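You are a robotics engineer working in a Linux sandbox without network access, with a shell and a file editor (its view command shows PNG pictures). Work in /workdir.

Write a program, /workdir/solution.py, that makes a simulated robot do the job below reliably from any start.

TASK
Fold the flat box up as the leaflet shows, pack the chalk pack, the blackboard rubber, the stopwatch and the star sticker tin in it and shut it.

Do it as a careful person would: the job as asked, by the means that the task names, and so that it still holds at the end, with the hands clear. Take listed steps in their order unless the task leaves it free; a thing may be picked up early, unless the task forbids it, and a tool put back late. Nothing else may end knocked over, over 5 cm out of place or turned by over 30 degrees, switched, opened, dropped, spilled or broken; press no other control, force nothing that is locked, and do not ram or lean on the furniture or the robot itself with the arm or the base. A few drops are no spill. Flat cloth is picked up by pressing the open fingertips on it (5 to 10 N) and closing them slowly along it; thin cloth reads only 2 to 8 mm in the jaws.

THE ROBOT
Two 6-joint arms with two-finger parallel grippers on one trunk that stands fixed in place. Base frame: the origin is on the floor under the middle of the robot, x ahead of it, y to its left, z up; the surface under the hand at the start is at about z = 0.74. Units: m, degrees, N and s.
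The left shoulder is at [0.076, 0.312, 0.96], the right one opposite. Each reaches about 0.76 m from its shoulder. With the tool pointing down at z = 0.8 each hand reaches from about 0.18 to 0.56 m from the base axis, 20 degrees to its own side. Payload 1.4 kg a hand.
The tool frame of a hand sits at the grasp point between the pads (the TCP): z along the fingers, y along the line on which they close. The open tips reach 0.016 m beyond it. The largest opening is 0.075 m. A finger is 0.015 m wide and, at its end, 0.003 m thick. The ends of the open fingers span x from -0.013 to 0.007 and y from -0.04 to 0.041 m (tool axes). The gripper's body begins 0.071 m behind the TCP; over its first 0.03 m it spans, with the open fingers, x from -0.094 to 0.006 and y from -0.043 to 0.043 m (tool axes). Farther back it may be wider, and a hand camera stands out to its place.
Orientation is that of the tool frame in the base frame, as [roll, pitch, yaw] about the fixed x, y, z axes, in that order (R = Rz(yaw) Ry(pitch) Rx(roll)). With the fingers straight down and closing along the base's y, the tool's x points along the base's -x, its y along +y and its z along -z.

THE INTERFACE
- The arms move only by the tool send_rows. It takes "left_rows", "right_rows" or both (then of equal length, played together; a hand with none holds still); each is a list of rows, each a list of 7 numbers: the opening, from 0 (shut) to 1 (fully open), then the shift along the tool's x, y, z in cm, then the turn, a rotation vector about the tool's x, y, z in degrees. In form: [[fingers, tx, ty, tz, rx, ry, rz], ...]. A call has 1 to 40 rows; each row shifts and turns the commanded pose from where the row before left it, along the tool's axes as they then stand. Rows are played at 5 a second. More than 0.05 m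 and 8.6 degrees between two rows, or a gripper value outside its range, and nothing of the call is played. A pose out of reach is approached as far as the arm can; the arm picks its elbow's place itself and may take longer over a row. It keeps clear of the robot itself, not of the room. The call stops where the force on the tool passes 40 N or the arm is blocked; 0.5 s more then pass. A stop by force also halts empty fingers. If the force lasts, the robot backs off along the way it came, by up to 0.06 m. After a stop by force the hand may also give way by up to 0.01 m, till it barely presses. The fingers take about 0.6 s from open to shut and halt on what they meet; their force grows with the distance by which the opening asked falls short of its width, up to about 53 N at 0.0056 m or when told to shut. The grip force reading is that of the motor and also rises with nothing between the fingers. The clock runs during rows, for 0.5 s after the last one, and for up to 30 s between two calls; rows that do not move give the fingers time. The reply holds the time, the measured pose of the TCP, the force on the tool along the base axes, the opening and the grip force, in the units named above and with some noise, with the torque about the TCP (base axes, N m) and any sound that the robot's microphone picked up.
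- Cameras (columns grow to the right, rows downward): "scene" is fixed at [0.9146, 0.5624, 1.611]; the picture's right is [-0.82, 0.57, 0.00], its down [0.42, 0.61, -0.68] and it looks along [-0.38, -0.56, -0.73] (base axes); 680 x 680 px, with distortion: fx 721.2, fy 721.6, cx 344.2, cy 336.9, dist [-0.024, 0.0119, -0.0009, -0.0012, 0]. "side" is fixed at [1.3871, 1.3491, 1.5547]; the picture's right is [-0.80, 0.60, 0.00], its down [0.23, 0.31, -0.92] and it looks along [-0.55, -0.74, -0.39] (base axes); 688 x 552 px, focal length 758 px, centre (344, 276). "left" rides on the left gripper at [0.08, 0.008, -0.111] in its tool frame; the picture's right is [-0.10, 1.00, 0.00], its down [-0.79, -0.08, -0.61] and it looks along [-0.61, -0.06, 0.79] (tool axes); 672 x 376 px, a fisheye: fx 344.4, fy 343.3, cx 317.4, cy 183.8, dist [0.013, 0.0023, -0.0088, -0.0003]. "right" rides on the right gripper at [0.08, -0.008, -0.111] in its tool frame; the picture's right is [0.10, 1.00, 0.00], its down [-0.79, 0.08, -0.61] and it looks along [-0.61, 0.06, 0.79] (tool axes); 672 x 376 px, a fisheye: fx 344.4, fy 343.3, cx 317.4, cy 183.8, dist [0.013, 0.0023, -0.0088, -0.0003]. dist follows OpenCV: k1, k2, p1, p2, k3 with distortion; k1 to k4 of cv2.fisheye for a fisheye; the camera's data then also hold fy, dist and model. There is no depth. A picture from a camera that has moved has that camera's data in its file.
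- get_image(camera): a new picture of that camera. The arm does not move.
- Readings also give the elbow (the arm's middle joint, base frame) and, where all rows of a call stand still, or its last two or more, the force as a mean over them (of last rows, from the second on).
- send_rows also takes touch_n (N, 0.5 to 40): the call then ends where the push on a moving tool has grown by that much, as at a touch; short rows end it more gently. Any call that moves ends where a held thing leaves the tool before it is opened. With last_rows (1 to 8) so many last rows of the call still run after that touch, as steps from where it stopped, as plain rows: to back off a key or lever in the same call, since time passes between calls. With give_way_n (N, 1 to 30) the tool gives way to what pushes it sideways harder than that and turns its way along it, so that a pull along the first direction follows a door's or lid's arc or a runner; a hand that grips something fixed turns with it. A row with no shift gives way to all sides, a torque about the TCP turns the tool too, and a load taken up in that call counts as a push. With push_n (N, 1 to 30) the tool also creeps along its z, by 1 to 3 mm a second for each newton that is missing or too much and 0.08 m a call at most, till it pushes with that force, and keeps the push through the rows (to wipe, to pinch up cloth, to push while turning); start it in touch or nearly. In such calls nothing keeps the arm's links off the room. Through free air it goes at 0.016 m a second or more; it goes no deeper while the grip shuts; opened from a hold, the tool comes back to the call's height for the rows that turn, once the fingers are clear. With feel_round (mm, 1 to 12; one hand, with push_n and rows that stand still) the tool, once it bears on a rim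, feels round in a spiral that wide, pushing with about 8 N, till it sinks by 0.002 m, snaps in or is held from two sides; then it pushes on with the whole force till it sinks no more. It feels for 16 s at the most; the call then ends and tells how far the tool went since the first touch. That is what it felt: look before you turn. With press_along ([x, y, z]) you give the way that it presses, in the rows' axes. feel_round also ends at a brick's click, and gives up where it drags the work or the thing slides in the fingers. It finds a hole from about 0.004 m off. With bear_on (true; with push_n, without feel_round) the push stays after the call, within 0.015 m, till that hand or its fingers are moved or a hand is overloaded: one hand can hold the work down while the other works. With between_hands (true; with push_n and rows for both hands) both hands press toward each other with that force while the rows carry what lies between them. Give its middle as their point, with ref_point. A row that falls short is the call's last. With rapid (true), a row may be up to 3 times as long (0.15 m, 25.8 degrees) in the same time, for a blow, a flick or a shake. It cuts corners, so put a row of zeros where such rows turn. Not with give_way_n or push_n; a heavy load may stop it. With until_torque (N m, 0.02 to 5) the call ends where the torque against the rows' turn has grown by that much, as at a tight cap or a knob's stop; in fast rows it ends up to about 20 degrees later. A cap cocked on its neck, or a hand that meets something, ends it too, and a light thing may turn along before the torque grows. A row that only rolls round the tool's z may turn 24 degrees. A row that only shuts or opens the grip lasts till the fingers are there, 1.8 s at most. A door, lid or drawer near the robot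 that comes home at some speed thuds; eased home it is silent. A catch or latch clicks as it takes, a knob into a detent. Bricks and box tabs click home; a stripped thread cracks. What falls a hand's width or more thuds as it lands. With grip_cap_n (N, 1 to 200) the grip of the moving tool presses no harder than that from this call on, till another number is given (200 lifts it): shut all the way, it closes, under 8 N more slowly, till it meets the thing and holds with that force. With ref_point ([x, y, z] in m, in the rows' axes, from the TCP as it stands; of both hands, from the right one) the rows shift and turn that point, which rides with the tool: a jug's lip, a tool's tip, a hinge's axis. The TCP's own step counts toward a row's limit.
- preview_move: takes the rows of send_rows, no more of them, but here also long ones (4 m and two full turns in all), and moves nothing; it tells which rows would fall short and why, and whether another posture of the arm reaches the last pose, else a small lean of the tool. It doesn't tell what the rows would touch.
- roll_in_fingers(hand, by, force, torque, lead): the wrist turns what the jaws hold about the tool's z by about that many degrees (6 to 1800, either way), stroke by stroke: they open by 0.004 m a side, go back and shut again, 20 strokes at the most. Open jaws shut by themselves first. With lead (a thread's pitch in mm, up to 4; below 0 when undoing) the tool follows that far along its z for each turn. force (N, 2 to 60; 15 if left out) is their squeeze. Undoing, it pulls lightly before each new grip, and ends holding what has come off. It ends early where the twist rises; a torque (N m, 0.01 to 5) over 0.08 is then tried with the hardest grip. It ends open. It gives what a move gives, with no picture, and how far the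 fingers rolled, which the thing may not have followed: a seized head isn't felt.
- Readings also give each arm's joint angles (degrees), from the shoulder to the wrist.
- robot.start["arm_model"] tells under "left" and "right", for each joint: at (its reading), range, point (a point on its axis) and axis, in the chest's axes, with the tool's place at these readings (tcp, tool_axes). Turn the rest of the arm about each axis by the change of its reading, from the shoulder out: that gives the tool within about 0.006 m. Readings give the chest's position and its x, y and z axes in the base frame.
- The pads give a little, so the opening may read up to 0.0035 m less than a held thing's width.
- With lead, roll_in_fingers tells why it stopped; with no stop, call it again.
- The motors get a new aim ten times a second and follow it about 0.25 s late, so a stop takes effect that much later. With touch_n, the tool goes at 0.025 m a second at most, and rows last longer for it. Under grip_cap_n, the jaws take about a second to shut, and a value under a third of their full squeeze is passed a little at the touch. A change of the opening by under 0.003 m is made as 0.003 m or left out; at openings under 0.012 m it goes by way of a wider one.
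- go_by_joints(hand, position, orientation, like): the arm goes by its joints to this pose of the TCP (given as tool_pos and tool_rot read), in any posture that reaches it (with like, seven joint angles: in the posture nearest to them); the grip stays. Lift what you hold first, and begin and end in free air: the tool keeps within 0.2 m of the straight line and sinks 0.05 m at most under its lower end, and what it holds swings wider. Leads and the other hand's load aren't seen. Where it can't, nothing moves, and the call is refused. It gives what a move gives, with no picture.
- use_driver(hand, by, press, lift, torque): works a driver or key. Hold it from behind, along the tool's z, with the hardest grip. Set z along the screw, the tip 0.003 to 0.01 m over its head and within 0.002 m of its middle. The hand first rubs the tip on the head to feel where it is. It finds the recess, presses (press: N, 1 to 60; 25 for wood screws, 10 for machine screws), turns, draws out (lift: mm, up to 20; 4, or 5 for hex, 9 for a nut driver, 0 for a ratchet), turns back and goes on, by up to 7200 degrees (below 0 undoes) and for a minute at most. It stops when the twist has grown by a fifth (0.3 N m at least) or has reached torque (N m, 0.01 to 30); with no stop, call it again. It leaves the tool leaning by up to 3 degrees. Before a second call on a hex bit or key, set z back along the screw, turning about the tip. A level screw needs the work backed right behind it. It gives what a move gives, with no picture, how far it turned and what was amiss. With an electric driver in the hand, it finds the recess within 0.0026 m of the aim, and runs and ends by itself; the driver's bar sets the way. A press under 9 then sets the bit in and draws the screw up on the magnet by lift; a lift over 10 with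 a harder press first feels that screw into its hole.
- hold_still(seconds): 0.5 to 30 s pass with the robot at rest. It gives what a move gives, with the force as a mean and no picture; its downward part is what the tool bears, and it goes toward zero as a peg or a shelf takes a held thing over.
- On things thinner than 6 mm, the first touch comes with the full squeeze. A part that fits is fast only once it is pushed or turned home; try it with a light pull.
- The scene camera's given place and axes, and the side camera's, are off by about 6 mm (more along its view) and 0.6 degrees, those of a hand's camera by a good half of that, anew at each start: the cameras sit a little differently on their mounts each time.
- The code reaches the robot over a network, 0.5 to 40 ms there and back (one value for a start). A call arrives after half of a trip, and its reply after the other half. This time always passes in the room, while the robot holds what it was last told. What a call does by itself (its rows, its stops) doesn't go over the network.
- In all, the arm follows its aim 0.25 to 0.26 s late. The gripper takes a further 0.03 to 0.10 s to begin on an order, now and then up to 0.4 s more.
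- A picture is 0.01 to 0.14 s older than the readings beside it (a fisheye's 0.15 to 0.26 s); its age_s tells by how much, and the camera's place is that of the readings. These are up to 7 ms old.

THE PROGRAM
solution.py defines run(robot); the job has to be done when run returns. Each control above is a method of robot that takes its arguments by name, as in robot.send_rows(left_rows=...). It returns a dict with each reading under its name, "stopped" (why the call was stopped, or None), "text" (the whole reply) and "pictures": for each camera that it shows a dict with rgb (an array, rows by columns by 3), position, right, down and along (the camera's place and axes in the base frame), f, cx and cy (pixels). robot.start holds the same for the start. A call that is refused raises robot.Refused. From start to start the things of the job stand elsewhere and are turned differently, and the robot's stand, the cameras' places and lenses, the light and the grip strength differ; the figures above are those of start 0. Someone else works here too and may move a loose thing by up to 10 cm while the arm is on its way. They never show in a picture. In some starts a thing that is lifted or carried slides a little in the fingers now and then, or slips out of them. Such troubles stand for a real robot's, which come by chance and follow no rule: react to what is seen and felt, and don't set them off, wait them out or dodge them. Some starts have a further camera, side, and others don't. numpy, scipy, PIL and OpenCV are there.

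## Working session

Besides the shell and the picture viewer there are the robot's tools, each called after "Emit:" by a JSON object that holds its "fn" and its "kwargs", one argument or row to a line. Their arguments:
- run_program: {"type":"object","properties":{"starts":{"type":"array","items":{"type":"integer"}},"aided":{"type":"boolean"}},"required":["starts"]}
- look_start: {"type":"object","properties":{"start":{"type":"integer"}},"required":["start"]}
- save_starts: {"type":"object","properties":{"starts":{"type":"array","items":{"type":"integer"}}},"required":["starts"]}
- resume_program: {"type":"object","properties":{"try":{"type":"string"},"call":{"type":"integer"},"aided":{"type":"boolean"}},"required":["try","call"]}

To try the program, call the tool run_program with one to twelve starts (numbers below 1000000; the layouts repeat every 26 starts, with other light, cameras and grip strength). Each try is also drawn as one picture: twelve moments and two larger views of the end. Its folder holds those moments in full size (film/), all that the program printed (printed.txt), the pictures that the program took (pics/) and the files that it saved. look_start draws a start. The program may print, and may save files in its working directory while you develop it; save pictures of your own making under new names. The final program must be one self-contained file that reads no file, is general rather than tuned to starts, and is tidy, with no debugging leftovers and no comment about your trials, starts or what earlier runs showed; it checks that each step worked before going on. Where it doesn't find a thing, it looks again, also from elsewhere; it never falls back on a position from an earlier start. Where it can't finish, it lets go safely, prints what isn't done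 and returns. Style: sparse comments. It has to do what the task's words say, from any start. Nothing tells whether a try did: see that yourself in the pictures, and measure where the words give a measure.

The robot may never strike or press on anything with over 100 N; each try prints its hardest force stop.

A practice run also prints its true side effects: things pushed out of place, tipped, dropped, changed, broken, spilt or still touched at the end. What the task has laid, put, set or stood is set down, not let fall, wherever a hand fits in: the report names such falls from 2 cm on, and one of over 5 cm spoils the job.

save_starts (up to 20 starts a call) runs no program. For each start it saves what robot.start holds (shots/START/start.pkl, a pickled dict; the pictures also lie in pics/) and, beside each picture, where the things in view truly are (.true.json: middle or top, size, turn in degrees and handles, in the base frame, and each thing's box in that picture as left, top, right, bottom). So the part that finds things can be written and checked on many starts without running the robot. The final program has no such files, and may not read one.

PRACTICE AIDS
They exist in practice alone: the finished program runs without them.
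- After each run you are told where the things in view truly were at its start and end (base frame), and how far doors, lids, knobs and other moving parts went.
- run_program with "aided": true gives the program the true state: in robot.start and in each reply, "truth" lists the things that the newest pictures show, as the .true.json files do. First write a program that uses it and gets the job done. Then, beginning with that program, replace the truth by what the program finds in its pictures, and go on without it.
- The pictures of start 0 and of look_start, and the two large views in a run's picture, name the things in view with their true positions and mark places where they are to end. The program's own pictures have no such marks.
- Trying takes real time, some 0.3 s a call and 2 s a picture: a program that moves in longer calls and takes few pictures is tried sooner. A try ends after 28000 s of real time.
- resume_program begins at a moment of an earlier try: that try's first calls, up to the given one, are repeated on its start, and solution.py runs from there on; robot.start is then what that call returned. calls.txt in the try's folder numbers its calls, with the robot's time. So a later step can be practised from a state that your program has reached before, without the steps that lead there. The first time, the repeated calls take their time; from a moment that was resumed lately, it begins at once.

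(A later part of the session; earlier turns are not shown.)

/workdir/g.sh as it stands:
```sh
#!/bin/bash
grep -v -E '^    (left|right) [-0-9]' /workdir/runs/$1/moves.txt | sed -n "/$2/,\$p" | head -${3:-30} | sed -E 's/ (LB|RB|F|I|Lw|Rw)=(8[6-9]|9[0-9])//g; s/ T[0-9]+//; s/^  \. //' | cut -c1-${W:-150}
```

Emit:
{"fn": "run_program", "kwargs": {
  "starts": [98,92,80,81,82,86,90,91],
  "aided": true
}}

```text
start 98: the program ran to its end; ended at 1599 s after 1155 calls; force stops 0; side effects: none; picture: runs/093_start98/film.png
truly, at the start (base frame, m): flat box middle [0.368, -0.204, 0.741], turned -157.0 degrees; chalk pack middle [0.61, -0.086, 0.754], turned 104.0 degrees; flat box inside top [0.368, -0.206, 0.743], turned -157.0 degrees; blackboard rubber middle [0.701, -0.066, 0.754], turned 97.0 degrees; stopwatch middle [0.587, 0.025, 0.753], turned 111.0 degrees; star sticker tin middle [0.68, 0.042, 0.753], turned 86.0 degrees; flat box inner wall middle [0.304, -0.05, 0.741], turned to -0.0 degrees (shut 90.0, open 0.0); flat box wall top middle [0.314, -0.076, 0.741], turned to -0.0 degrees (shut 90.0, open 0.0); flat box front wall middle [0.325, -0.101, 0.741], turned to -0.0 degrees (shut 90.0, open 0.0); flat box left front ear middle [0.441, -0.052, 0.741], turned to -0.0 degrees (shut 90.0, open 0.0); flat box right front ear middle [0.208, -0.148, 0.741], turned to -0.0 degrees (shut 90.0, open 0.0); flat box right side middle [0.251, -0.252, 0.741], turned to 0.0 degrees (shut 90.0, open 0.0); flat box back wall middle [0.41, -0.307, 0.741], turned to -0.0 degrees (shut 90.0, open 0.0); flat box right back ear middle [0.294, -0.355, 0.741], turned to 0.0 degrees (shut 90.0, open 0.0); flat box left side middle [0.484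, -0.156, 0.741], turned to 0.0 degrees (shut 90.0, open 0.0); flat box left back ear middle [0.526, -0.258, 0.741], turned to 0.0 degrees (shut 90.0, open 0.0)
truly, at the end (base frame, m): flat box middle [0.339, -0.102, 0.741], turned -119.0 degrees; chalk pack middle [0.328, -0.063, 0.753], turned 61.0 degrees; flat box inside top [0.34, -0.103, 0.743], turned -119.0 degrees; blackboard rubber middle [0.389, -0.087, 0.753], turned -119.0 degrees; stopwatch middle [0.286, -0.136, 0.752], turned 109.0 degrees; star sticker tin middle [0.347, -0.169, 0.752], turned -2.0 degrees; flat box right back ear middle [0.376, -0.207, 0.766], turned to 90.0 degrees (shut 90.0, open 0.0); flat box right side middle [0.29, -0.191, 0.766], turned to 90.0 degrees (shut 90.0, open 0.0); flat box right lid wing middle [0.293, -0.189, 0.768], turned to 87.9 degrees (shut 90.0, open 0.0); flat box back wall middle [0.414, -0.144, 0.766], turned to 90.5 degrees (shut 90.0, open 0.0); flat box lid middle [0.343, -0.105, 0.787], turned to 92.2 degrees (shut 90.0, open 0.0); flat box right front ear middle [0.231, -0.125, 0.766], turned to 89.6 degrees (shut 90.0, open 0.0); flat box wall top middle [0.266, -0.062, 0.791], turned to 82.5 degrees (shut 90.0, open 0.0); flat box lid flap middle [0.277, -0.068, 0.763], turned to 103.3 degrees (shut 90.0, open 0.0); flat box inner wall middle [0.269, -0.064, 0.767], turned to 96.6 degrees (shut 90.0, open 0.0); flat box left back ear middle [0.447, -0.078, 0.766], turned to 90.0 degrees (shut 90.0, open 0.0)
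truly, parts that move: flat box inner wall turns from 90 (shut) to 0 (open) degrees: -0 at the start, -0 to 100.3 on the way, 96.6 at the end; flat box wall top turns from 90 (shut) to 0 (open) degrees: -0 at the start, -0.1 to 98.5 on the way, 82.5 at the end; flat box front wall turns from 90 (shut) to 0 (open) degrees: -0 at the start, -1.5 to 90.6 on the way, 89.5 at the end; flat box left front ear turns from 90 (shut) to 0 (open) degrees: -0 at the start, -77.2 to 139.8 on the way, 89.6 at the end; flat box right front ear turns from 90 (shut) to 0 (open) degrees: -0 at the start, -36.8 to 139.3 on the way, 89.6 at the end; flat box right side turns from 90 (shut) to 0 (open) degrees: 0 at the start, 0 to 148.7 on the way, 90 at the end; flat box back wall turns from 90 (shut) to 0 (open) degrees: -0 at the start, -0 to 90.5 on the way, 90.5 at the end; flat box right back ear turns from 90 (shut) to 0 (open) degrees: 0 at the start, -36.8 to 152.4 on the way, 90 at the end
The box is folded, packed and shut.
real s 2623 cpu 211 s lb:dd rfe:c! lfe:! lbe:c fw:c bw:c t:c lw:c sst:c br:s! sl:s

start 92: the program ran to its end; ended at 1582 s after 1146 calls; force stops 4, the hardest at 40 N; side effects: none; picture: runs/093_start92/film.png
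truly, at the start (base frame, m): flat box middle [0.364, -0.112, 0.741], turned -132.0 degrees; chalk pack middle [0.488, 0.113, 0.754], turned 51.0 degrees; flat box inside top [0.366, -0.113, 0.743], turned -132.0 degrees; blackboard rubber middle [0.558, 0.051, 0.754], turned 44.0 degrees; stopwatch middle [0.563, 0.197, 0.753], turned 58.0 degrees; star sticker tin middle [0.633, 0.132, 0.753], turned 33.0 degrees; flat box front wall middle [0.282, -0.038, 0.741], turned to -0.0 degrees (shut 90.0, open 0.0); flat box wall top middle [0.261, -0.019, 0.741], turned to -0.0 degrees (shut 90.0, open 0.0); flat box right front ear middle [0.196, -0.131, 0.741], turned to -0.0 degrees (shut 90.0, open 0.0); flat box inner wall middle [0.241, -0.001, 0.741], turned to -0.0 degrees (shut 90.0, open 0.0); flat box right side middle [0.28, -0.206, 0.741], turned to 0.0 degrees (shut 90.0, open 0.0); flat box left front ear middle [0.365, 0.057, 0.741], turned to -0.0 degrees (shut 90.0, open 0.0); flat box left side middle [0.449, -0.018, 0.741], turned to 0.0 degrees (shut 90.0, open 0.0); flat box back wall middle [0.447, -0.187, 0.741], turned to -0.0 degrees (shut 90.0, open 0.0); flat box right back ear middle [0.362, -0.28, 0.741], turned to 0.0 degrees (shut 90.0, open 0.0); flat box left back ear middle [0.531, -0.093, 0.741], turned to 0.0 degrees (shut 90.0, open 0.0)
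truly, at the end (base frame, m): flat box middle [0.35, -0.099, 0.741], turned -118.0 degrees; chalk pack middle [0.345, -0.048, 0.753], turned -117.0 degrees; flat box inside top [0.352, -0.099, 0.743], turned -118.0 degrees; blackboard rubber middle [0.402, -0.08, 0.753], turned -117.0 degrees; stopwatch middle [0.305, -0.13, 0.752], turned 110.0 degrees; star sticker tin middle [0.36, -0.16, 0.752], turned -57.0 degrees; flat box right back ear middle [0.389, -0.203, 0.766], turned to 90.0 degrees (shut 90.0, open 0.0); flat box right side middle [0.303, -0.188, 0.766], turned to 90.2 degrees (shut 90.0, open 0.0); flat box right lid wing middle [0.307, -0.186, 0.768], turned to 87.9 degrees (shut 90.0, open 0.0); flat box back wall middle [0.427, -0.139, 0.766], turned to 90.5 degrees (shut 90.0, open 0.0); flat box lid middle [0.354, -0.101, 0.787], turned to 92.2 degrees (shut 90.0, open 0.0); flat box right front ear middle [0.243, -0.124, 0.766], turned to 89.6 degrees (shut 90.0, open 0.0); flat box wall top middle [0.276, -0.06, 0.791], turned to 83.7 degrees (shut 90.0, open 0.0); flat box lid flap middle [0.287, -0.065, 0.763], turned to 103.3 degrees (shut 90.0, open 0.0); flat box inner wall middle [0.28, -0.061, 0.767], turned to 95.4 degrees (shut 90.0, open 0.0); flat box left back ear middle [0.458, -0.072, 0.766], turned to 90.0 degrees (shut 90.0, open 0.0)
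truly, parts that move: flat box front wall turns from 90 (shut) to 0 (open) degrees: -0 at the start, -5.2 to 90.6 on the way, 89.4 at the end; flat box wall top turns from 90 (shut) to 0 (open) degrees: -0 at the start, -0.1 to 98.4 on the way, 83.7 at the end; flat box right front ear turns from 90 (shut) to 0 (open) degrees: -0 at the start, -36.2 to 139.8 on the way, 89.6 at the end; flat box inner wall turns from 90 (shut) to 0 (open) degrees: -0 at the start, -0 to 100 on the way, 95.4 at the end; flat box right side turns from 90 (shut) to 0 (open) degrees: 0 at the start, 0 to 148.5 on the way, 90.2 at the end; flat box left front ear turns from 90 (shut) to 0 (open) degrees: -0 at the start, -77.4 to 139.4 on the way, 89.6 at the end; flat box left side turns from 90 (shut) to 0 (open) degrees: 0 at the start, 0 to 160.4 on the way, 90.1 at the end; flat box back wall turns from 90 (shut) to 0 (open) degrees: -0 at the start, -0.3 to 90.5 on the way, 90.5 at the end
The box is folded, packed and shut.
real s 2540 cpu 199 s lb:d rfe:c! lfe:! lbe:c fw:c bw:c t:c lw:c sst:c sl:sssss

start 80: the program ran to its end; ended at 1606 s after 1154 calls; force stops 0; side effects: none; picture: runs/093_start80/film.png
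truly, at the start (base frame, m): flat box middle [0.298, -0.132, 0.741], turned -124.0 degrees; chalk pack middle [0.564, 0.034, 0.754], turned 93.0 degrees; flat box inside top [0.299, -0.133, 0.743], turned -124.0 degrees; blackboard rubber middle [0.657, 0.036, 0.754], turned 86.0 degrees; stopwatch middle [0.563, 0.147, 0.753], turned 100.0 degrees; star sticker tin middle [0.658, 0.146, 0.753], turned 75.0 degrees; flat box left front ear middle [0.275, 0.036, 0.741], turned to -0.0 degrees (shut 90.0, open 0.0); flat box back wall middle [0.39, -0.194, 0.741], turned to -0.0 degrees (shut 90.0, open 0.0); flat box right side middle [0.228, -0.236, 0.741], turned to 0.0 degrees (shut 90.0, open 0.0); flat box front wall middle [0.206, -0.069, 0.741], turned to -0.0 degrees (shut 90.0, open 0.0); flat box left side middle [0.369, -0.027, 0.741], turned to 0.0 degrees (shut 90.0, open 0.0); flat box wall top middle [0.183, -0.054, 0.741], turned to -0.0 degrees (shut 90.0, open 0.0); flat box right back ear middle [0.319, -0.298, 0.741], turned to 0.0 degrees (shut 90.0, open 0.0); flat box left back ear middle [0.46, -0.089, 0.741], turned to 0.0 degrees (shut 90.0, open 0.0); flat box right front ear middle [0.134, -0.173, 0.741], turned to -0.0 degrees (shut 90.0, open 0.0); flat box inner wall middle [0.16, -0.039, 0.741], turned to -0.0 degrees (shut 90.0, open 0.0)
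truly, at the end (base frame, m): flat box middle [0.335, -0.093, 0.741], turned -120.0 degrees; chalk pack middle [0.331, -0.042, 0.753], turned -120.0 degrees; flat box inside top [0.337, -0.094, 0.743], turned -120.0 degrees; blackboard rubber middle [0.383, -0.081, 0.753], turned 60.0 degrees; stopwatch middle [0.285, -0.122, 0.752], turned 54.0 degrees; star sticker tin middle [0.34, -0.154, 0.752], turned 43.0 degrees; flat box right back ear middle [0.369, -0.199, 0.766], turned to 90.0 degrees (shut 90.0, open 0.0); flat box right side middle [0.284, -0.181, 0.766], turned to 90.2 degrees (shut 90.0, open 0.0); flat box right lid wing middle [0.288, -0.179, 0.768], turned to 87.9 degrees (shut 90.0, open 0.0); flat box back wall middle [0.41, -0.137, 0.766], turned to 90.5 degrees (shut 90.0, open 0.0); flat box lid middle [0.339, -0.096, 0.787], turned to 92.2 degrees (shut 90.0, open 0.0); flat box right front ear middle [0.227, -0.113, 0.766], turned to 89.6 degrees (shut 90.0, open 0.0); flat box wall top middle [0.263, -0.051, 0.791], turned to 80.6 degrees (shut 90.0, open 0.0); flat box left back ear middle [0.444, -0.072, 0.766], turned to 90.0 degrees (shut 90.0, open 0.0); flat box lid flap middle [0.274, -0.057, 0.763], turned to 103.3 degrees (shut 90.0, open 0.0); flat box inner wall middle [0.266, -0.053, 0.768], turned to 98.5 degrees (shut 90.0, open 0.0)
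truly, parts that move: flat box left front ear turns from 90 (shut) to 0 (open) degrees: -0 at the start, -77 to 140.7 on the way, 89.6 at the end; flat box back wall turns from 90 (shut) to 0 (open) degrees: -0 at the start, -0 to 90.5 on the way, 90.5 at the end; flat box right side turns from 90 (shut) to 0 (open) degrees: 0 at the start, 0 to 152.2 on the way, 90.2 at the end; flat box front wall turns from 90 (shut) to 0 (open) degrees: -0 at the start, -2.1 to 90.6 on the way, 89.5 at the end; flat box left side turns from 90 (shut) to 0 (open) degrees: 0 at the start, 0 to 160.3 on the way, 90.1 at the end; flat box wall top turns from 90 (shut) to 0 (open) degrees: -0 at the start, -0.1 to 98.5 on the way, 80.6 at the end; flat box right back ear turns from 90 (shut) to 0 (open) degrees: 0 at the start, -49.7 to 152.2 on the way, 90 at the end; flat box left back ear turns from 90 (shut) to 0 (open) degrees: 0 at the start, -76.9 to 152.6 on the way, 90 at the end
The box is folded, packed and shut.
real s 2645 cpu 204 s lb:d rfe:c! lfe:! lbe:c bw:c t:c lw:c sst:c ps:! br:s! sl:s

start 81: the program ran to its end; ended at 1578 s after 1147 calls; force stops 0; side effects: none; picture: runs/093_start81/film.png
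truly, at the start (base frame, m): flat box middle [0.368, -0.131, 0.741], turned -113.0 degrees; chalk pack middle [0.575, 0.106, 0.754], turned 129.0 degrees; flat box inside top [0.369, -0.131, 0.743], turned -113.0 degrees; blackboard rubber middle [0.649, 0.162, 0.754], turned 122.0 degrees; stopwatch middle [0.508, 0.197, 0.753], turned 136.0 degrees; star sticker tin middle [0.586, 0.252, 0.753], turned 111.0 degrees; flat box front wall middle [0.265, -0.087, 0.741], turned to -0.0 degrees (shut 90.0, open 0.0); flat box wall top middle [0.24, -0.076, 0.741], turned to -0.0 degrees (shut 90.0, open 0.0); flat box inner wall middle [0.215, -0.065, 0.741], turned to -0.0 degrees (shut 90.0, open 0.0); flat box right front ear middle [0.215, -0.202, 0.741], turned to -0.0 degrees (shut 90.0, open 0.0); flat box left front ear middle [0.314, 0.029, 0.741], turned to -0.0 degrees (shut 90.0, open 0.0); flat box right side middle [0.318, -0.247, 0.741], turned to 0.0 degrees (shut 90.0, open 0.0); flat box left side middle [0.417, -0.015, 0.741], turned to 0.0 degrees (shut 90.0, open 0.0); flat box back wall middle [0.47, -0.175, 0.741], turned to -0.0 degrees (shut 90.0, open 0.0); flat box right back ear middle [0.42, -0.29, 0.741], turned to 0.0 degrees (shut 90.0, open 0.0); flat box left back ear middle [0.519, -0.059, 0.741], turned to 0.0 degrees (shut 90.0, open 0.0)
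truly, at the end (base frame, m): flat box middle [0.338, -0.1, 0.741], turned -119.0 degrees; chalk pack middle [0.334, -0.049, 0.753], turned 63.0 degrees; flat box inside top [0.34, -0.101, 0.743], turned -119.0 degrees; blackboard rubber middle [0.383, -0.093, 0.753], turned 61.0 degrees; stopwatch middle [0.289, -0.127, 0.752], turned 48.0 degrees; star sticker tin middle [0.345, -0.167, 0.752], turned 46.0 degrees; flat box right back ear middle [0.376, -0.205, 0.766], turned to 90.2 degrees (shut 90.0, open 0.0); flat box right side middle [0.29, -0.189, 0.766], turned to 90.1 degrees (shut 90.0, open 0.0); flat box right lid wing middle [0.293, -0.187, 0.768], turned to 87.9 degrees (shut 90.0, open 0.0); flat box back wall middle [0.414, -0.141, 0.766], turned to 90.5 degrees (shut 90.0, open 0.0); flat box lid middle [0.342, -0.102, 0.787], turned to 92.2 degrees (shut 90.0, open 0.0); leaflet middle [0.684, -0.482, 0.873], turned -130.0 degrees; flat box right front ear middle [0.23, -0.123, 0.766], turned to 89.6 degrees (shut 90.0, open 0.0); desk things tray middle [0.584, 0.171, 0.746], turned 125.0 degrees; flat box wall top middle [0.265, -0.06, 0.791], turned to 81.3 degrees (shut 90.0, open 0.0); flat box lid flap middle [0.276, -0.066, 0.763], turned to 103.3 degrees (shut 90.0, open 0.0)
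truly, parts that move: flat box front wall turns from 90 (shut) to 0 (open) degrees: -0 at the start, -0.6 to 90.6 on the way, 89.5 at the end; flat box wall top turns from 90 (shut) to 0 (open) degrees: -0 at the start, -0.1 to 98.5 on the way, 81.3 at the end; flat box inner wall turns from 90 (shut) to 0 (open) degrees: -0 at the start, -0 to 110.2 on the way, 97.7 at the end; flat box right front ear turns from 90 (shut) to 0 (open) degrees: -0 at the start, -68.5 to 139.9 on the way, 89.6 at the end; flat box left front ear turns from 90 (shut) to 0 (open) degrees: -0 at the start, -76.6 to 139.2 on the way, 89.6 at the end; flat box right side turns from 90 (shut) to 0 (open) degrees: 0 at the start, 0 to 157.7 on the way, 90.1 at the end; flat box left side turns from 90 (shut) to 0 (open) degrees: 0 at the start, 0 to 160.2 on the way, 90.1 at the end; flat box back wall turns from 90 (shut) to 0 (open) degrees: -0 at the start, -0.4 to 90.5 on the way, 90.5 at the end
The box is folded, packed and shut.
real s 2559 cpu 207  lb:d rfe:c! lfe:! lbe:c fw:c bw:c t:c lw:c sst:c ps:! br:s! sl:s

start 82: the program ran to its end; ended at 1456 s after 1060 calls; force stops 0; side effects: none; picture: runs/093_start82/film.png
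truly, at the start (base frame, m): flat box middle [0.355, -0.053, 0.741], turned -115.0 degrees; chalk pack middle [0.675, 0.255, 0.754], turned -88.0 degrees; flat box inside top [0.356, -0.054, 0.743], turned -115.0 degrees; blackboard rubber middle [0.582, 0.255, 0.754], turned -95.0 degrees; stopwatch middle [0.673, 0.142, 0.753], turned -81.0 degrees; star sticker tin middle [0.578, 0.145, 0.753], turned -106.0 degrees; flat box right side middle [0.301, -0.168, 0.741], turned to 0.0 degrees (shut 90.0, open 0.0); flat box front wall middle [0.254, -0.006, 0.741], turned to -0.0 degrees (shut 90.0, open 0.0); flat box wall top middle [0.229, 0.005, 0.741], turned to -0.0 degrees (shut 90.0, open 0.0); flat box right front ear middle [0.2, -0.12, 0.741], turned to -0.0 degrees (shut 90.0, open 0.0); flat box back wall middle [0.456, -0.1, 0.741], turned to -0.0 degrees (shut 90.0, open 0.0); flat box inner wall middle [0.204, 0.017, 0.741], turned to -0.0 degrees (shut 90.0, open 0.0); flat box left side middle [0.408, 0.061, 0.741], turned to 0.0 degrees (shut 90.0, open 0.0); flat box left front ear middle [0.306, 0.108, 0.741], turned to -0.0 degrees (shut 90.0, open 0.0); flat box right back ear middle [0.402, -0.214, 0.741], turned to 0.0 degrees (shut 90.0, open 0.0); flat box left back ear middle [0.508, 0.014, 0.741], turned to 0.0 degrees (shut 90.0, open 0.0)
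truly, at the end (base frame, m): flat box middle [0.333, -0.087, 0.741], turned -117.0 degrees; chalk pack middle [0.329, -0.032, 0.753], turned 63.0 degrees; flat box inside top [0.335, -0.088, 0.743], turned -117.0 degrees; blackboard rubber middle [0.38, -0.07, 0.753], turned -117.0 degrees; stopwatch middle [0.293, -0.125, 0.752], turned -105.0 degrees; star sticker tin middle [0.341, -0.151, 0.752], turned 148.0 degrees; flat box right back ear middle [0.373, -0.191, 0.766], turned to 91.0 degrees (shut 90.0, open 0.0); flat box right side middle [0.287, -0.177, 0.766], turned to 90.0 degrees (shut 90.0, open 0.0); flat box right lid wing middle [0.291, -0.175, 0.768], turned to 87.9 degrees (shut 90.0, open 0.0); flat box back wall middle [0.41, -0.127, 0.766], turned to 90.5 degrees (shut 90.0, open 0.0); flat box lid middle [0.338, -0.089, 0.787], turned to 92.2 degrees (shut 90.0, open 0.0); flat box right front ear middle [0.226, -0.113, 0.766], turned to 89.6 degrees (shut 90.0, open 0.0); flat box wall top middle [0.259, -0.049, 0.791], turned to 81.1 degrees (shut 90.0, open 0.0); leaflet middle [0.741, -0.427, 0.873], turned -121.0 degrees; flat box lid flap middle [0.27, -0.055, 0.763], turned to 103.3 degrees (shut 90.0, open 0.0); flat box left back ear middle [0.441, -0.06, 0.766], turned to 90.1 degrees (shut 90.0, open 0.0)
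truly, parts that move: flat box right side turns from 90 (shut) to 0 (open) degrees: 0 at the start, 0 to 154 on the way, 90 at the end; flat box front wall turns from 90 (shut) to 0 (open) degrees: -0 at the start, -0.9 to 90.6 on the way, 89.5 at the end; flat box wall top turns from 90 (shut) to 0 (open) degrees: -0 at the start, -0.1 to 98.5 on the way, 81.1 at the end; flat box right front ear turns from 90 (shut) to 0 (open) degrees: -0 at the start, -56.5 to 139.6 on the way, 89.6 at the end; flat box back wall turns from 90 (shut) to 0 (open) degrees: -0 at the start, -2.1 to 90.5 on the way, 90.5 at the end; flat box inner wall turns from 90 (shut) to 0 (open) degrees: -0 at the start, -0 to 112 on the way, 98 at the end; flat box left side turns from 90 (shut) to 0 (open) degrees: 0 at the start, 0 to 160.4 on the way, 90.1 at the end; flat box left front ear turns from 90 (shut) to 0 (open) degrees: -0 at the start, -77.4 to 139.6 on the way, 89.6 at the end
The box is folded, packed and shut.
real s 2413 cpu 168  lb:d rfe:c! lfe:! bw:c t:c lw:c sst:c ps:s! sl:s

start 86: the program ran to its end; ended at 1536 s after 1060 calls; force stops 0; side effects: none; picture: runs/093_start86/film.png
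truly, at the start (base frame, m): flat box middle [0.319, -0.169, 0.741], turned -133.0 degrees; chalk pack middle [0.497, 0.194, 0.754], turned 40.0 degrees; flat box inside top [0.32, -0.17, 0.743], turned -133.0 degrees; blackboard rubber middle [0.554, 0.121, 0.754], turned 33.0 degrees; stopwatch middle [0.587, 0.263, 0.753], turned 47.0 degrees; star sticker tin middle [0.643, 0.186, 0.753], turned 22.0 degrees; flat box front wall middle [0.237, -0.094, 0.741], turned to -0.0 degrees (shut 90.0, open 0.0); flat box wall top middle [0.216, -0.075, 0.741], turned to -0.0 degrees (shut 90.0, open 0.0); flat box left front ear middle [0.321, 0.0, 0.741], turned to -0.0 degrees (shut 90.0, open 0.0); flat box inner wall middle [0.196, -0.056, 0.741], turned to -0.0 degrees (shut 90.0, open 0.0); flat box left side middle [0.404, -0.076, 0.741], turned to 0.0 degrees (shut 90.0, open 0.0); flat box right front ear middle [0.15, -0.186, 0.741], turned to -0.0 degrees (shut 90.0, open 0.0); flat box right side middle [0.233, -0.262, 0.741], turned to 0.0 degrees (shut 90.0, open 0.0); flat box back wall middle [0.401, -0.244, 0.741], turned to -0.0 degrees (shut 90.0, open 0.0); flat box left back ear middle [0.485, -0.151, 0.741], turned to 0.0 degrees (shut 90.0, open 0.0); desk things tray middle [0.567, 0.187, 0.746], turned 37.0 degrees
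truly, at the end (base frame, m): flat box middle [0.344, -0.098, 0.741], turned -122.0 degrees; chalk pack middle [0.335, -0.055, 0.753], turned -121.0 degrees; flat box inside top [0.345, -0.099, 0.743], turned -122.0 degrees; blackboard rubber middle [0.389, -0.086, 0.753], turned -121.0 degrees; stopwatch middle [0.294, -0.127, 0.752], turned -66.0 degrees; star sticker tin middle [0.343, -0.166, 0.752], turned -54.0 degrees; flat box right back ear middle [0.375, -0.205, 0.766], turned to 90.0 degrees (shut 90.0, open 0.0); flat box right side middle [0.29, -0.184, 0.766], turned to 90.0 degrees (shut 90.0, open 0.0); flat box right lid wing middle [0.294, -0.182, 0.768], turned to 87.9 degrees (shut 90.0, open 0.0); flat box back wall middle [0.417, -0.144, 0.766], turned to 90.5 degrees (shut 90.0, open 0.0); flat box lid middle [0.347, -0.101, 0.787], turned to 92.2 degrees (shut 90.0, open 0.0); flat box right front ear middle [0.235, -0.115, 0.766], turned to 89.6 degrees (shut 90.0, open 0.0); desk things tray middle [0.567, 0.187, 0.746], turned 37.0 degrees; leaflet middle [0.711, -0.422, 0.873], turned -117.0 degrees; flat box wall top middle [0.273, -0.054, 0.791], turned to 80.8 degrees (shut 90.0, open 0.0); flat box left back ear middle [0.453, -0.079, 0.766], turned to 90.0 degrees (shut 90.0, open 0.0)
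truly, parts that move: flat box front wall turns from 90 (shut) to 0 (open) degrees: -0 at the start, -1.5 to 90.6 on the way, 89.5 at the end; flat box wall top turns from 90 (shut) to 0 (open) degrees: -0 at the start, -0.1 to 98.5 on the way, 80.8 at the end; flat box left front ear turns from 90 (shut) to 0 (open) degrees: -0 at the start, -77.1 to 138.5 on the way, 89.6 at the end; flat box inner wall turns from 90 (shut) to 0 (open) degrees: -0 at the start, -0 to 110.4 on the way, 98.3 at the end; flat box left side turns from 90 (shut) to 0 (open) degrees: 0 at the start, 0 to 160.3 on the way, 90 at the end; flat box right front ear turns from 90 (shut) to 0 (open) degrees: -0 at the start, -70.4 to 139.4 on the way, 89.6 at the end; flat box right side turns from 90 (shut) to 0 (open) degrees: 0 at the start, 0 to 158.3 on the way, 90 at the end; flat box back wall turns from 90 (shut) to 0 (open) degrees: -0 at the start, -7.7 to 90.5 on the way, 90.5 at the end
The box is folded, packed and shut.
real s 2548 cpu 205  lb:d rs:c ls:c rfe:c fw:c fw:c bw:c rw:c t:c lw:c sst:c!

start 90: the program ran to its end; ended at 1495 s after 1089 calls; force stops 0; side effects: none; picture: runs/093_start90/film.png
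truly, at the start (base frame, m): flat box middle [0.389, -0.186, 0.741], turned -129.0 degrees; chalk pack middle [0.658, 0.177, 0.754], turned -30.0 degrees; flat box inside top [0.39, -0.187, 0.743], turned -129.0 degrees; blackboard rubber middle [0.609, 0.097, 0.754], turned -37.0 degrees; stopwatch middle [0.754, 0.117, 0.753], turned -23.0 degrees; star sticker tin middle [0.701, 0.037, 0.753], turned -48.0 degrees; flat box front wall middle [0.303, -0.116, 0.741], turned to -0.0 degrees (shut 90.0, open 0.0); flat box wall top middle [0.281, -0.099, 0.741], turned to -0.0 degrees (shut 90.0, open 0.0); flat box right side middle [0.31, -0.284, 0.741], turned to 0.0 degrees (shut 90.0, open 0.0); flat box inner wall middle [0.26, -0.082, 0.741], turned to -0.0 degrees (shut 90.0, open 0.0); flat box right front ear middle [0.222, -0.214, 0.741], turned to -0.0 degrees (shut 90.0, open 0.0); flat box left side middle [0.468, -0.088, 0.741], turned to 0.0 degrees (shut 90.0, open 0.0); flat box back wall middle [0.476, -0.256, 0.741], turned to -0.0 degrees (shut 90.0, open 0.0); flat box left front ear middle [0.381, -0.017, 0.741], turned to -0.0 degrees (shut 90.0, open 0.0); flat box right back ear middle [0.396, -0.354, 0.741], turned to 0.0 degrees (shut 90.0, open 0.0); flat box left back ear middle [0.554, -0.158, 0.741], turned to 0.0 degrees (shut 90.0, open 0.0)
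truly, at the end (base frame, m): flat box middle [0.334, -0.104, 0.741], turned -121.0 degrees; chalk pack middle [0.328, -0.056, 0.753], turned -122.0 degrees; flat box inside top [0.335, -0.104, 0.743], turned -121.0 degrees; blackboard rubber middle [0.383, -0.09, 0.753], turned -121.0 degrees; stopwatch middle [0.293, -0.137, 0.752], turned -113.0 degrees; star sticker tin middle [0.339, -0.166, 0.752], turned -112.0 degrees; flat box right back ear middle [0.367, -0.21, 0.766], turned to 90.5 degrees (shut 90.0, open 0.0); flat box right side middle [0.282, -0.191, 0.766], turned to 90.0 degrees (shut 90.0, open 0.0); flat box right lid wing middle [0.286, -0.189, 0.768], turned to 87.9 degrees (shut 90.0, open 0.0); flat box back wall middle [0.408, -0.148, 0.766], turned to 90.5 degrees (shut 90.0, open 0.0); flat box lid middle [0.338, -0.106, 0.787], turned to 92.2 degrees (shut 90.0, open 0.0); flat box right front ear middle [0.225, -0.123, 0.766], turned to 89.6 degrees (shut 90.0, open 0.0); leaflet middle [0.669, -0.542, 0.873], turned -147.0 degrees; flat box wall top middle [0.262, -0.061, 0.791], turned to 82.6 degrees (shut 90.0, open 0.0); flat box left back ear middle [0.443, -0.082, 0.766], turned to 90.6 degrees (shut 90.0, open 0.0); flat box lid flap middle [0.273, -0.067, 0.763], turned to 103.3 degrees (shut 90.0, open 0.0)
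truly, parts that move: flat box front wall turns from 90 (shut) to 0 (open) degrees: -0 at the start, -0.9 to 90.6 on the way, 89.5 at the end; flat box wall top turns from 90 (shut) to 0 (open) degrees: -0 at the start, -0.1 to 98.5 on the way, 82.6 at the end; flat box right side turns from 90 (shut) to 0 (open) degrees: 0 at the start, 0 to 157.8 on the way, 90 at the end; flat box inner wall turns from 90 (shut) to 0 (open) degrees: -0 at the start, -0 to 112.1 on the way, 96.5 at the end; flat box right front ear turns from 90 (shut) to 0 (open) degrees: -0 at the start, -68.8 to 138.9 on the way, 89.6 at the end; flat box left side turns from 90 (shut) to 0 (open) degrees: 0 at the start, 0 to 160.2 on the way, 90 at the end; flat box back wall turns from 90 (shut) to 0 (open) degrees: -0 at the start, -2.1 to 90.5 on the way, 90.5 at the end; flat box left front ear turns from 90 (shut) to 0 (open) degrees: -0 at the start, -76.7 to 139.5 on the way, 89.6 at the end
The box is folded, packed and shut.
real s 2489 cpu 189  rfe:c! lfe:! lbe:c fw:c bw:c rw:c t:c lw:c sst:cs! sl:s

start 91: the program ran to its end; ended at 1602 s after 1215 calls; force stops 0; side effects: none; picture: runs/093_start91/film.png
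truly, at the start (base frame, m): flat box middle [0.309, -0.124, 0.741], turned -147.0 degrees; chalk pack middle [0.627, 0.169, 0.754], turned 19.0 degrees; flat box inside top [0.31, -0.125, 0.743], turned -147.0 degrees; blackboard rubber middle [0.655, 0.081, 0.754], turned 12.0 degrees; stopwatch middle [0.736, 0.202, 0.753], turned 26.0 degrees; star sticker tin middle [0.761, 0.11, 0.753], turned 1.0 degrees; flat box back wall middle [0.371, -0.217, 0.741], turned to -0.0 degrees (shut 90.0, open 0.0); flat box left back ear middle [0.476, -0.147, 0.741], turned to 0.0 degrees (shut 90.0, open 0.0); flat box left side middle [0.415, -0.054, 0.741], turned to 0.0 degrees (shut 90.0, open 0.0); flat box right back ear middle [0.265, -0.285, 0.741], turned to 0.0 degrees (shut 90.0, open 0.0); flat box lid middle [0.429, -0.305, 0.741], turned to 0.0 degrees (shut 90.0, open 0.0); flat box left front ear middle [0.353, 0.04, 0.741], turned to -0.0 degrees (shut 90.0, open 0.0); flat box right side middle [0.204, -0.193, 0.741], turned to 0.0 degrees (shut 90.0, open 0.0); flat box front wall middle [0.248, -0.031, 0.741], turned to -0.0 degrees (shut 90.0, open 0.0); flat box left lid wing middle [0.527, -0.244, 0.741], turned to 0.0 degrees (shut 90.0, open 0.0); flat box right lid wing middle [0.333, -0.372, 0.741], turned to 0.0 degrees (shut 90.0, open 0.0)
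truly, at the end (base frame, m): flat box middle [0.35, -0.09, 0.741], turned -119.0 degrees; chalk pack middle [0.34, -0.043, 0.753], turned -118.0 degrees; flat box inside top [0.351, -0.091, 0.743], turned -119.0 degrees; blackboard rubber middle [0.396, -0.076, 0.753], turned -118.0 degrees; stopwatch middle [0.291, -0.126, 0.752], turned -110.0 degrees; star sticker tin middle [0.354, -0.157, 0.752], turned -67.0 degrees; flat box right back ear middle [0.387, -0.195, 0.766], turned to 90.0 degrees (shut 90.0, open 0.0); flat box right side middle [0.301, -0.179, 0.766], turned to 89.7 degrees (shut 90.0, open 0.0); flat box right lid wing middle [0.305, -0.177, 0.768], turned to 87.9 degrees (shut 90.0, open 0.0); flat box back wall middle [0.426, -0.132, 0.766], turned to 90.5 degrees (shut 90.0, open 0.0); flat box lid middle [0.354, -0.092, 0.787], turned to 92.2 degrees (shut 90.0, open 0.0); flat box right front ear middle [0.242, -0.113, 0.766], turned to 89.6 degrees (shut 90.0, open 0.0); leaflet middle [0.739, -0.43, 0.873], turned -124.0 degrees; flat box wall top middle [0.277, -0.05, 0.791], turned to 81.8 degrees (shut 90.0, open 0.0); flat box left back ear middle [0.458, -0.066, 0.766], turned to 90.0 degrees (shut 90.0, open 0.0); flat box lid flap middle [0.288, -0.056, 0.763], turned to 103.3 degrees (shut 90.0, open 0.0)
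truly, parts that move: flat box back wall turns from 90 (shut) to 0 (open) degrees: -0 at the start, -4.1 to 90.5 on the way, 90.5 at the end; flat box left back ear turns from 90 (shut) to 0 (open) degrees: 0 at the start, -77.9 to 150.6 on the way, 90 at the end; flat box left side turns from 90 (shut) to 0 (open) degrees: 0 at the start, 0 to 160.6 on the way, 90.2 at the end; flat box right back ear turns from 90 (shut) to 0 (open) degrees: 0 at the start, -28.8 to 152.4 on the way, 90 at the end; flat box lid turns from 90 (shut) to 0 (open) degrees: 0 at the start, -0.8 to 92.2 on the way, 92.2 at the end; flat box left front ear turns from 90 (shut) to 0 (open) degrees: -0 at the start, -77.9 to 139.5 on the way, 89.6 at the end; flat box right side turns from 90 (shut) to 0 (open) degrees: 0 at the start, 0 to 146.9 on the way, 89.7 at the end; flat box front wall turns from 90 (shut) to 0 (open) degrees: -0 at the start, -1.1 to 90.6 on the way, 89.5 at the end
The box is folded, packed and shut.
real s 2691 cpu 188  lb:ddd rs:c rfe:c! lfe:! lbe:c fw:c bw:c t:c lw:c sst:css!! ps:! sl:s
```

```bash
cd /workdir; cat > ev.sh <<'E'
#!/bin/bash
for r in /workdir/runs/$1_*; do echo ${r##*/}; grep -E '^    [a-zA-Z]|STOP|thud' $r/moves.txt | grep -vE '^    (left|right) -?[0-9]|^    (chalk|black|stopw|star)[a-z ]* [0-9. ]+$|I=(89|90) T.*held thing' | cut -c1-${W:-170}; done
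E
chmod +x ev.sh; ./ev.sh 093; W=170 ./g.sh 093_start92 'shutting the lid' 90 | tail -62
```

```text
093_start80
    tray 22 -76 128 6
  . #900 d(2,-7)-0 |l (-388,-8,85) F(0,1,0) w20 STOP 6 (left hand): the held thing left the tool; 
    stopped in row 6 (left hand): the held thing left the tool; the commanded pose is now the measured one
    tray 22 -35 -9 -4
    tray 47 116 -112 -3
093_start81
    the fingers are empty
    tray 71 -21 -12 14
    tray 71 22 14 -14
093_start82
  . #478 d(0,-6)+1 F=90 I=72 T98 |l (-39,-91,33)e(1,-2,27) F(0,0,1) w20 |r (34,24,3) F(1,0,3) w0 STOP 3 (left hand): the held thing left the tool; 
  . #482 d(0,-6)+1 F=89 I=87 T72 |l (-43,-84,2)e(-3,5,-4) F(0,1,0) w15 |r (34,25,3) F(0,1,4) w0 STOP 4 (left hand): the held thing left the tool; 
  . #484 d(0,-6)+1 F=90 I=88 T70 |l (-43,-85,3)e(-3,3,-3) F(1,-1,0) w12 |r (34,24,3) F(1,0,4) w0 STOP 4 (left hand): the held thing left the tool; 
    tray 20 -76 -29 21
    tray 52 73 31 -21
093_start86
  . #838 d(3,1)-1 Lw=68 Rw=69 |l (-371,155,85) F(0,-6,-1) w26 STOP 6 (left hand): the held thing left the tool; 
    stopped in row 6 (left hand): the held thing left the tool; the commanded pose is now the measured one
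093_start90
    tray 21 -136 41 -30
    tray 22 134 -43 30
093_start91
  . #584 d(-10,3)+0 LB=90 F=90 I=88 T70 |l (-41,-87,2) F(1,-1,1) w16 |r (31,25,4) F(0,1,5) w0 STOP 4 (left hand): the held thing left the tool; 
    tray 15 -121 57 -20
    tray 27 -9 23 -4
  . #994 d(-6,7)+1 |l (-421,116,28)e(-2,1,9) F(-3,7,0) w19 STOP 4 (left hand): the held thing left the tool; 
    stopped in row 4 (left hand): the held thing left the tool; the commanded pose is now the measured one
    tray 34 127 -74 22
093_start92
    tray 19 -3 92 19
    tray 71 3 -89 -18
  . #1049 d(3,6)-1 |l (-315,-70,5) F(0,0,0) w26 STOP 2 (left hand): the force on the tool passed i
    stopped in row 2 (left hand): the force on the tool passed its limit at 40 N (the readings are from after the stop); the commanded pose is now the measured one
    tray 71 3 -89 -18
  . #1067 d(3,6)-1 |l (-313,-70,5)e(2,-5,1) F(0,0,0) w26 STOP 2 (left hand): the force on the tool passed i
    stopped in row 2 (left hand): the force on the tool passed its limit at 40 N (the readings are from after the stop); the commanded pose is now the measured one
    tray 71 3 -89 -18
  . #1085 d(3,6)-1 |l (-314,-70,5) F(0,0,1) w26 STOP 2 (left hand): the force on the tool passed i
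    stopped in row 2 (left hand): the force on the tool passed its limit at 40 N (the readings are from after the stop); the commanded pose is now the measured one
    tray 71 3 -89 -18
  . #1103 d(3,6)-1 |l (-314,-71,5)e(1,-6,1) F(-1,0,0) w26 STOP 2 (left hand): the force on the tool passed i
    stopped in row 2 (left hand): the force on the tool passed its limit at 40 N (the readings are from after the stop); the commanded pose is now the measured one
    tray 71 3 -89 -18
093_start98
    tray 21 -57 214 -19
    tray 31 -70 -48 -18
    tray 22 132 -165 38
#1022 d(6,-3)-5 tk=103 |r (71,-21,118) F(-1,0,-3) w52
  look v3 s0.61 (346,-94,-117) #1027 t1482 d(3,6)-1 LF=84/90 B=89/90? lid=92/92 tk=100/103/88/88
The box is folded, packed and shut.
#1029 d(3,6)-1 |r (80,-7,162) F(0,-1,-3) w64
#1031 d(3,6)-1 |r (107,0,177) F(-1,-1,-2) w75
#1033 d(3,6)-1 |l (-173,-39,141) F(0,5,-2) w13
#1035 d(3,6)-1 tk=103 |l (-174,-40,159) F(0,-1,-2) w74
#1037 d(3,6)-0 tk=103 |l (-334,-155,201) F(-2,6,2) w74
#1039 d(3,6)-1 tk=103 |r (153,95,205) F(0,-2,-3) w75
    tray 71 3 -89 -18
#1042 d(3,6)-1 |l (-315,-64,56) F(1,-5,2) w26
#1047 d(3,6)-1 |l (-316,-66,22) F(-1,0,2) w26
#1049 d(3,6)-1 |l (-315,-70,5) F(0,0,0) w26 STOP 2 (left hand): the force on the tool passed i
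    stopped in row 2 (left hand): the force on the tool passed its limit at 40 N (the readings are from after the stop); the commanded pose is now the measured one
#1051 d(3,6)-1 |l (-315,-69,48) F(0,0,-2) w37
#1053 d(3,6)-1 |l (-315,-69,116) F(0,-1,-2) w75
#1055 d(3,6)-1 tk=103 |l (-334,-154,204) F(0,6,2) w75
#1057 d(3,6)-1 tk=103 |r (152,98,201) F(3,-4,-2) w75
    tray 71 3 -89 -18
#1060 d(3,6)-1 |l (-314,-64,57) F(1,-7,1) w26
#1065 d(3,6)-1 |l (-313,-66,23) F(-1,2,1) w26
#1067 d(3,6)-1 |l (-313,-70,5)e(2,-5,1) F(0,0,0) w26 STOP 2 (left hand): the force on the tool passed i
    stopped in row 2 (left hand): the force on the tool passed its limit at 40 N (the readings are from after the stop); the commanded pose is now the measured one
#1069 d(3,6)-1 |l (-313,-71,47) F(-1,1,-3) w38
#1071 d(3,6)-1 |l (-314,-70,115) F(0,0,-2) w75
#1073 d(3,6)-1 tk=103 |l (-334,-154,204) F(1,3,2) w75
#1075 d(3,6)-1 tk=103 |r (151,97,202) F(0,-1,-3) w75
    tray 71 3 -89 -18
#1078 d(3,6)-1 |l (-314,-64,58) F(1,-5,1) w26
#1083 d(3,6)-1 |l (-314,-66,23) F(0,0,1) w26
#1085 d(3,6)-1 |l (-314,-70,5) F(0,0,1) w26 STOP 2 (left hand): the force on the tool passed i
    stopped in row 2 (left hand): the force on the tool passed its limit at 40 N (the readings are from after the stop); the commanded pose is now the measured one
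#1087 d(3,6)-1 |l (-315,-70,48) F(0,0,-3) w39
#1089 d(3,6)-1 |l (-315,-71,116) F(1,-1,-3) w75
#1091 d(3,6)-1 tk=103 |l (-333,-155,203) F(1,0,0) w75
#1093 d(3,6)-1 tk=103 |r (151,98,203) F(-1,2,0) w75
    tray 71 3 -89 -18
#1096 d(3,6)-1 |l (-315,-65,57) F(1,-7,1) w26
#1101 d(3,6)-1 |l (-315,-67,24) F(0,1,2) w26
#1103 d(3,6)-1 |l (-314,-71,5)e(1,-6,1) F(-1,0,0) w26 STOP 2 (left hand): the force on the tool passed i
    stopped in row 2 (left hand): the force on the tool passed its limit at 40 N (the readings are from after the stop); the commanded pose is now the measured one
#1105 d(3,6)-1 |l (-314,-72,47) F(-1,1,-3) w38
#1107 d(3,6)-1 |l (-313,-74,116) F(0,0,-3) w75
#1109 d(3,6)-1 tk=103 |l (-333,-154,204) F(0,5,2) w75
#1111 d(3,6)-1 tk=103 |r (151,98,203) F(-1,1,0) w75
    tray 71 3 -89 -18
#1114 d(3,6)-1 |l (-315,-61,58) F(2,-6,0) w26
#1119 d(3,6)-1 |l (-315,-66,24) F(1,-1,2) w26
#1121 d(3,6)-1 |l (-314,-70,4) F(1,-2,7) w26
#1123 d(3,6)-1 |l (-314,-65,4) F(1,0,1) w2
#1125 d(3,6)-1 |l (-313,-65,4)e(-4,-4,0) F(0,-7,5) w2
#1127 d(3,6)-1 |l (-309,-57,4)e(-12,-5,0) F(-3,-6,8) w3
#1129 d(3,6)-1 |l (-293,-45,4)e(-7,-1,0) F(-2,-9,7) w3
#1131 d(3,6)-1 |l (-284,-37,4)e(-9,-4,0) F(-3,-9,9) w3
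#1133 d(3,6)-1 |l (-271,-28,4) F(-4,-5,6) w3
#1135 d(3,6)-1 |l (-269,-27,4) F(-2,-7,6) w2
#1137 d(3,6)-1 |l (-270,-27,51) F(-1,3,-2) w24
#1139 d(3,6)-1 tk=103 |l (-334,-154,204) F(-1,5,2) w24
#1141 d(3,6)-1 tk=103 |r (151,98,203) F(0,1,0) w75
#1144 d(3,6)-1 tk=103 |l (-458,-250,202) F(-2,3,1) w24
#1146 d(3,6)-1 tk=103 |r (302,146,204) F(0,3,1) w75
real s 2540 cpu 199 s lb:d rfe:c! lfe:! lbe:c fw:c bw:c t:c lw:c sst:c sl:sssss
```

View /workdir/runs/093_start92/film.png

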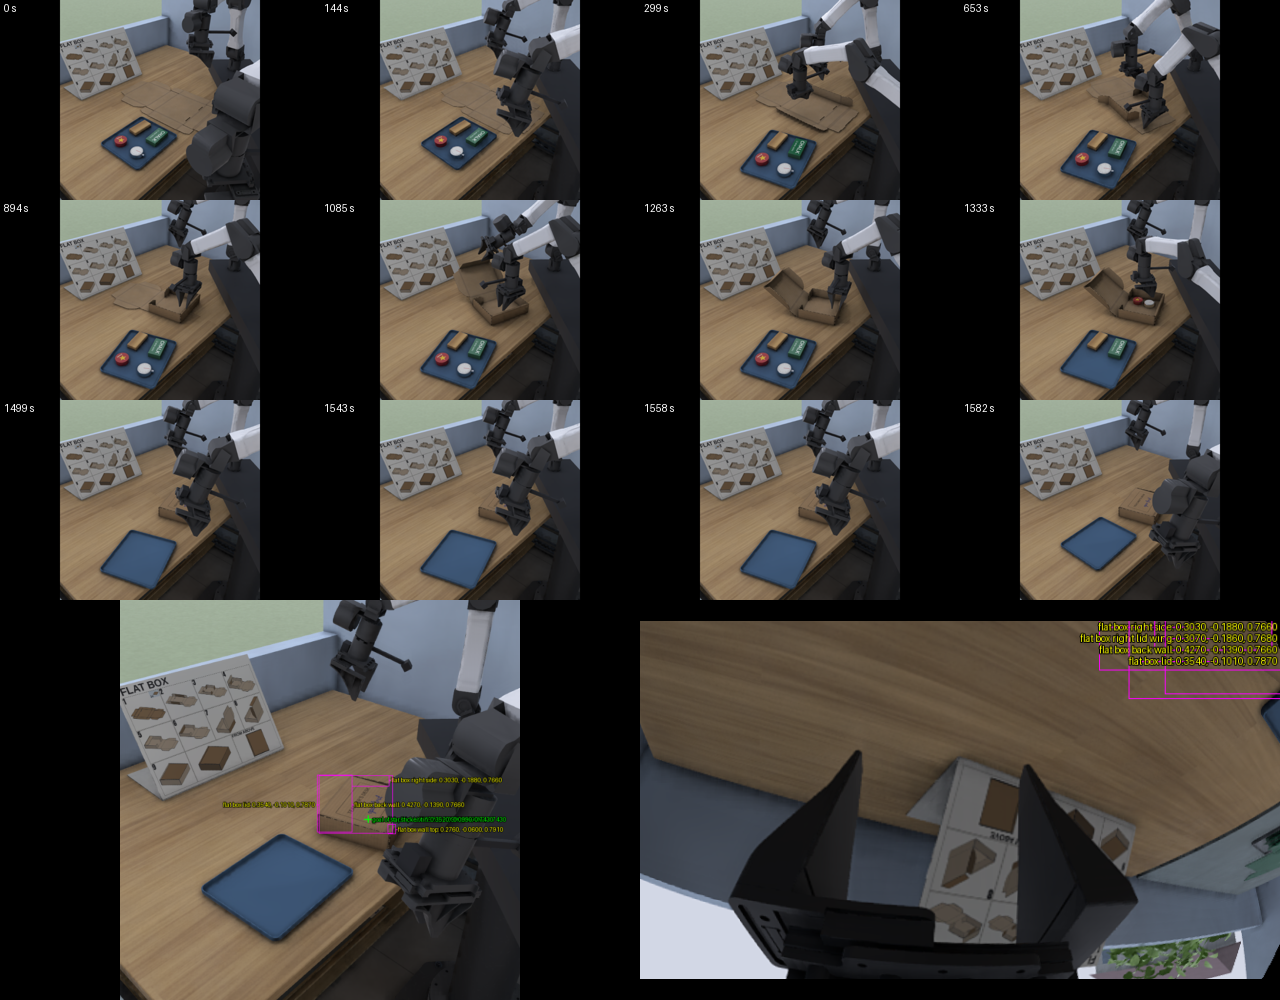

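```bash
cd /workdir && W=150 ./g.sh 093_start81 'packing the stopwatch' 34;  grep -n -B3 -A12 'fingers are empty' runs/093_start81/moves.txt | grep -E 'stopw'; ls runs/093_start81; grep -v '^$' runs/093_start81/printed.txt | head
```

```text
packing the stopwatch at (351,-94,247)
#878 d(6,0)-0 |l (-344,-129,206) F(0,6,1) w58
#880 d(6,0)-0 |r (317,117,206) F(-1,2,0) w75
    stopwatch 0.88
    blackboard rubber 0.59
    chalk pack 0.78
    stopwatch 16 0
#883 d(6,0)-0 |l (-337,31,90) F(1,-6,0) w70
#885 d(6,0)-0 |r (317,117,206) F(0,2,1) w75
    stopwatch 0.91
#889 d(6,0)-0 |l (-340,32,61) F(-1,0,2) w70
#891 d(6,0)-0 |l (-340,31,26)e(-2,0,9) F(0,-3,6) w70
#893 d(6,0)-0 |l (-339,31,25)e(-2,0,9) F(-3,3,10) w69
#895 d(6,0)-0 |l (-339,32,25)e(-1,1,8) F(-4,3,10) w69
#897 d(6,0)-0 |l (-342,44,25)e(-4,13,8) F(-1,1,4) w28
    the fingers are empty
#899 d(6,0)-0 |l (-343,44,68) F(1,-3,-2) w40
#901 d(6,0)-0 |l (-342,46,117) F(0,0,-2) w75
  look v2 s0.75 (351,-95,-113) #904 t1354 d(5,0)+0 LF=83/90
#906 d(5,0)+0 |l (-344,-133,205) F(-1,4,2) w75
#908 d(5,0)+0 |r (315,117,206) F(1,1,0) w75
    stopwatch 0.88
    blackboard rubber 0.59
    chalk pack 0.79
    stopwatch 16 0
#911 d(5,0)+0 |l (-372,81,91) F(4,-10,-1) w72
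#913 d(5,0)+0 |r (315,117,206) F(-1,1,-1) w75
    stopwatch 0.91
#917 d(5,0)+0 |l (-376,77,60) F(3,-6,1) w72
#919 d(5,0)+0 |l (-377,79,15) F(1,1,2) w72
#921 d(5,0)+0 |l (-376,77,11)e(0,-2,-6) F(3,-7,1) w50
#923 d(5,0)+0 |l (-377,77,73) F(2,-3,-3) w50
#925 d(5,0)+0 |l (52,-25,76) F(-9,-11,-2) w50
#929 d(5,0)+0 |l (51,-26,26) F(4,7,0) w50
466-    stopwatch 0.88
469-    stopwatch 16 0
472-    stopwatch 0.91
calls.txt
film
film.png
log.pkl
moves.txt
pics
printed.txt
solution.py
state.pkl
The box is folded, packed and shut.
real s 2559 cpu 207  lb:d rfe:c! lfe:! lbe:c fw:c bw:c t:c lw:c sst:c ps:! br:s! sl:s
```

```bash
cd /workdir && ls runs/093_start81/pics | tail -75 | head -50 | tr '\n' ' '; sed -n 878,915p runs/093_start81/calls.txt | cut -c1-140
```

```text
766_left.png 794_scene.json 794_scene.png 796_left.json 796_left.png 798_right.json 798_right.png 803_scene.json 803_scene.png 809_left.json 809_left.png 818_scene.json 818_scene.png 820_left.json 820_left.png 822_right.json 822_right.png 830_right.json 830_right.png 848_scene.json 848_scene.png 850_left.json 850_left.png 852_right.json 852_right.png 857_scene.json 857_scene.png 861_right.json 861_right.png 867_left.json 867_left.png 876_scene.json 876_scene.png 878_left.json 878_left.png 880_right.json 880_right.png 885_scene.json 885_scene.png 891_left.json 891_left.png 903_left.json 903_left.png 912_scene.json 912_scene.png 914_left.json 914_left.png 916_right.json 916_right.png 921_scene.json 878 1335.4 s send_rows
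879 1335.4 s preview_move
880 1336.1 s send_rows
881 1336.1 s get_image
882 1336.7 s preview_move
883 1340.0 s send_rows
884 1340.0 s preview_move
885 1340.7 s send_rows
886 1341.7 s hold_still
887 1341.7 s get_image
888 1341.8 s preview_move
889 1342.7 s send_rows
890 1342.7 s preview_move
891 1344.2 s send_rows
892 1344.2 s preview_move
893 1344.9 s send_rows
894 1344.9 s preview_move
895 1345.6 s send_rows
896 1345.6 s preview_move
897 1348.6 s send_rows
898 1348.6 s preview_move
899 1351.7 s send_rows
900 1351.7 s preview_move
901 1352.8 s send_rows
902 1352.8 s get_image
903 1353.9 s hold_still
904 1353.9 s get_image
905 1354.8 s preview_move
906 1358.1 s send_rows
907 1358.1 s preview_move
908 1358.8 s send_rows
909 1358.8 s get_image
910 1359.5 s preview_move
911 1363.0 s send_rows
912 1363.0 s preview_move
913 1363.7 s send_rows
914 1364.7 s hold_still
915 1364.7 s get_image
```

```bash
cd /workdir/runs/093_start81/pics && ls | tail -28 | tr '\n' ' '; python -c "
from PIL import Image
a=Image.open('885_scene.png');b=Image.open('891_left.png');c=Image.open('912_scene.png');d=Image.open('903_left.png')
im=Image.new('RGB',(1352,1056));im.paste(a,(0,0));im.paste(c,(680,0));im.paste(b,(0,680));im.paste(d,(680,680));im.resize((1014,792)).save('/tmp/v.png')"
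```

```text
916_right.json 916_right.png 921_scene.json 921_scene.png 927_left.json 927_left.png 942_scene.json 942_scene.png 944_right.json 944_right.png 949_scene.json 949_scene.png 955_left.json 955_left.png 967_left.json 967_left.png 976_scene.json 976_scene.png 978_left.json 978_left.png 980_right.json 980_right.png 985_scene.json 985_scene.png 988_scene.json 988_scene.png 990_left.json 990_left.png 
```

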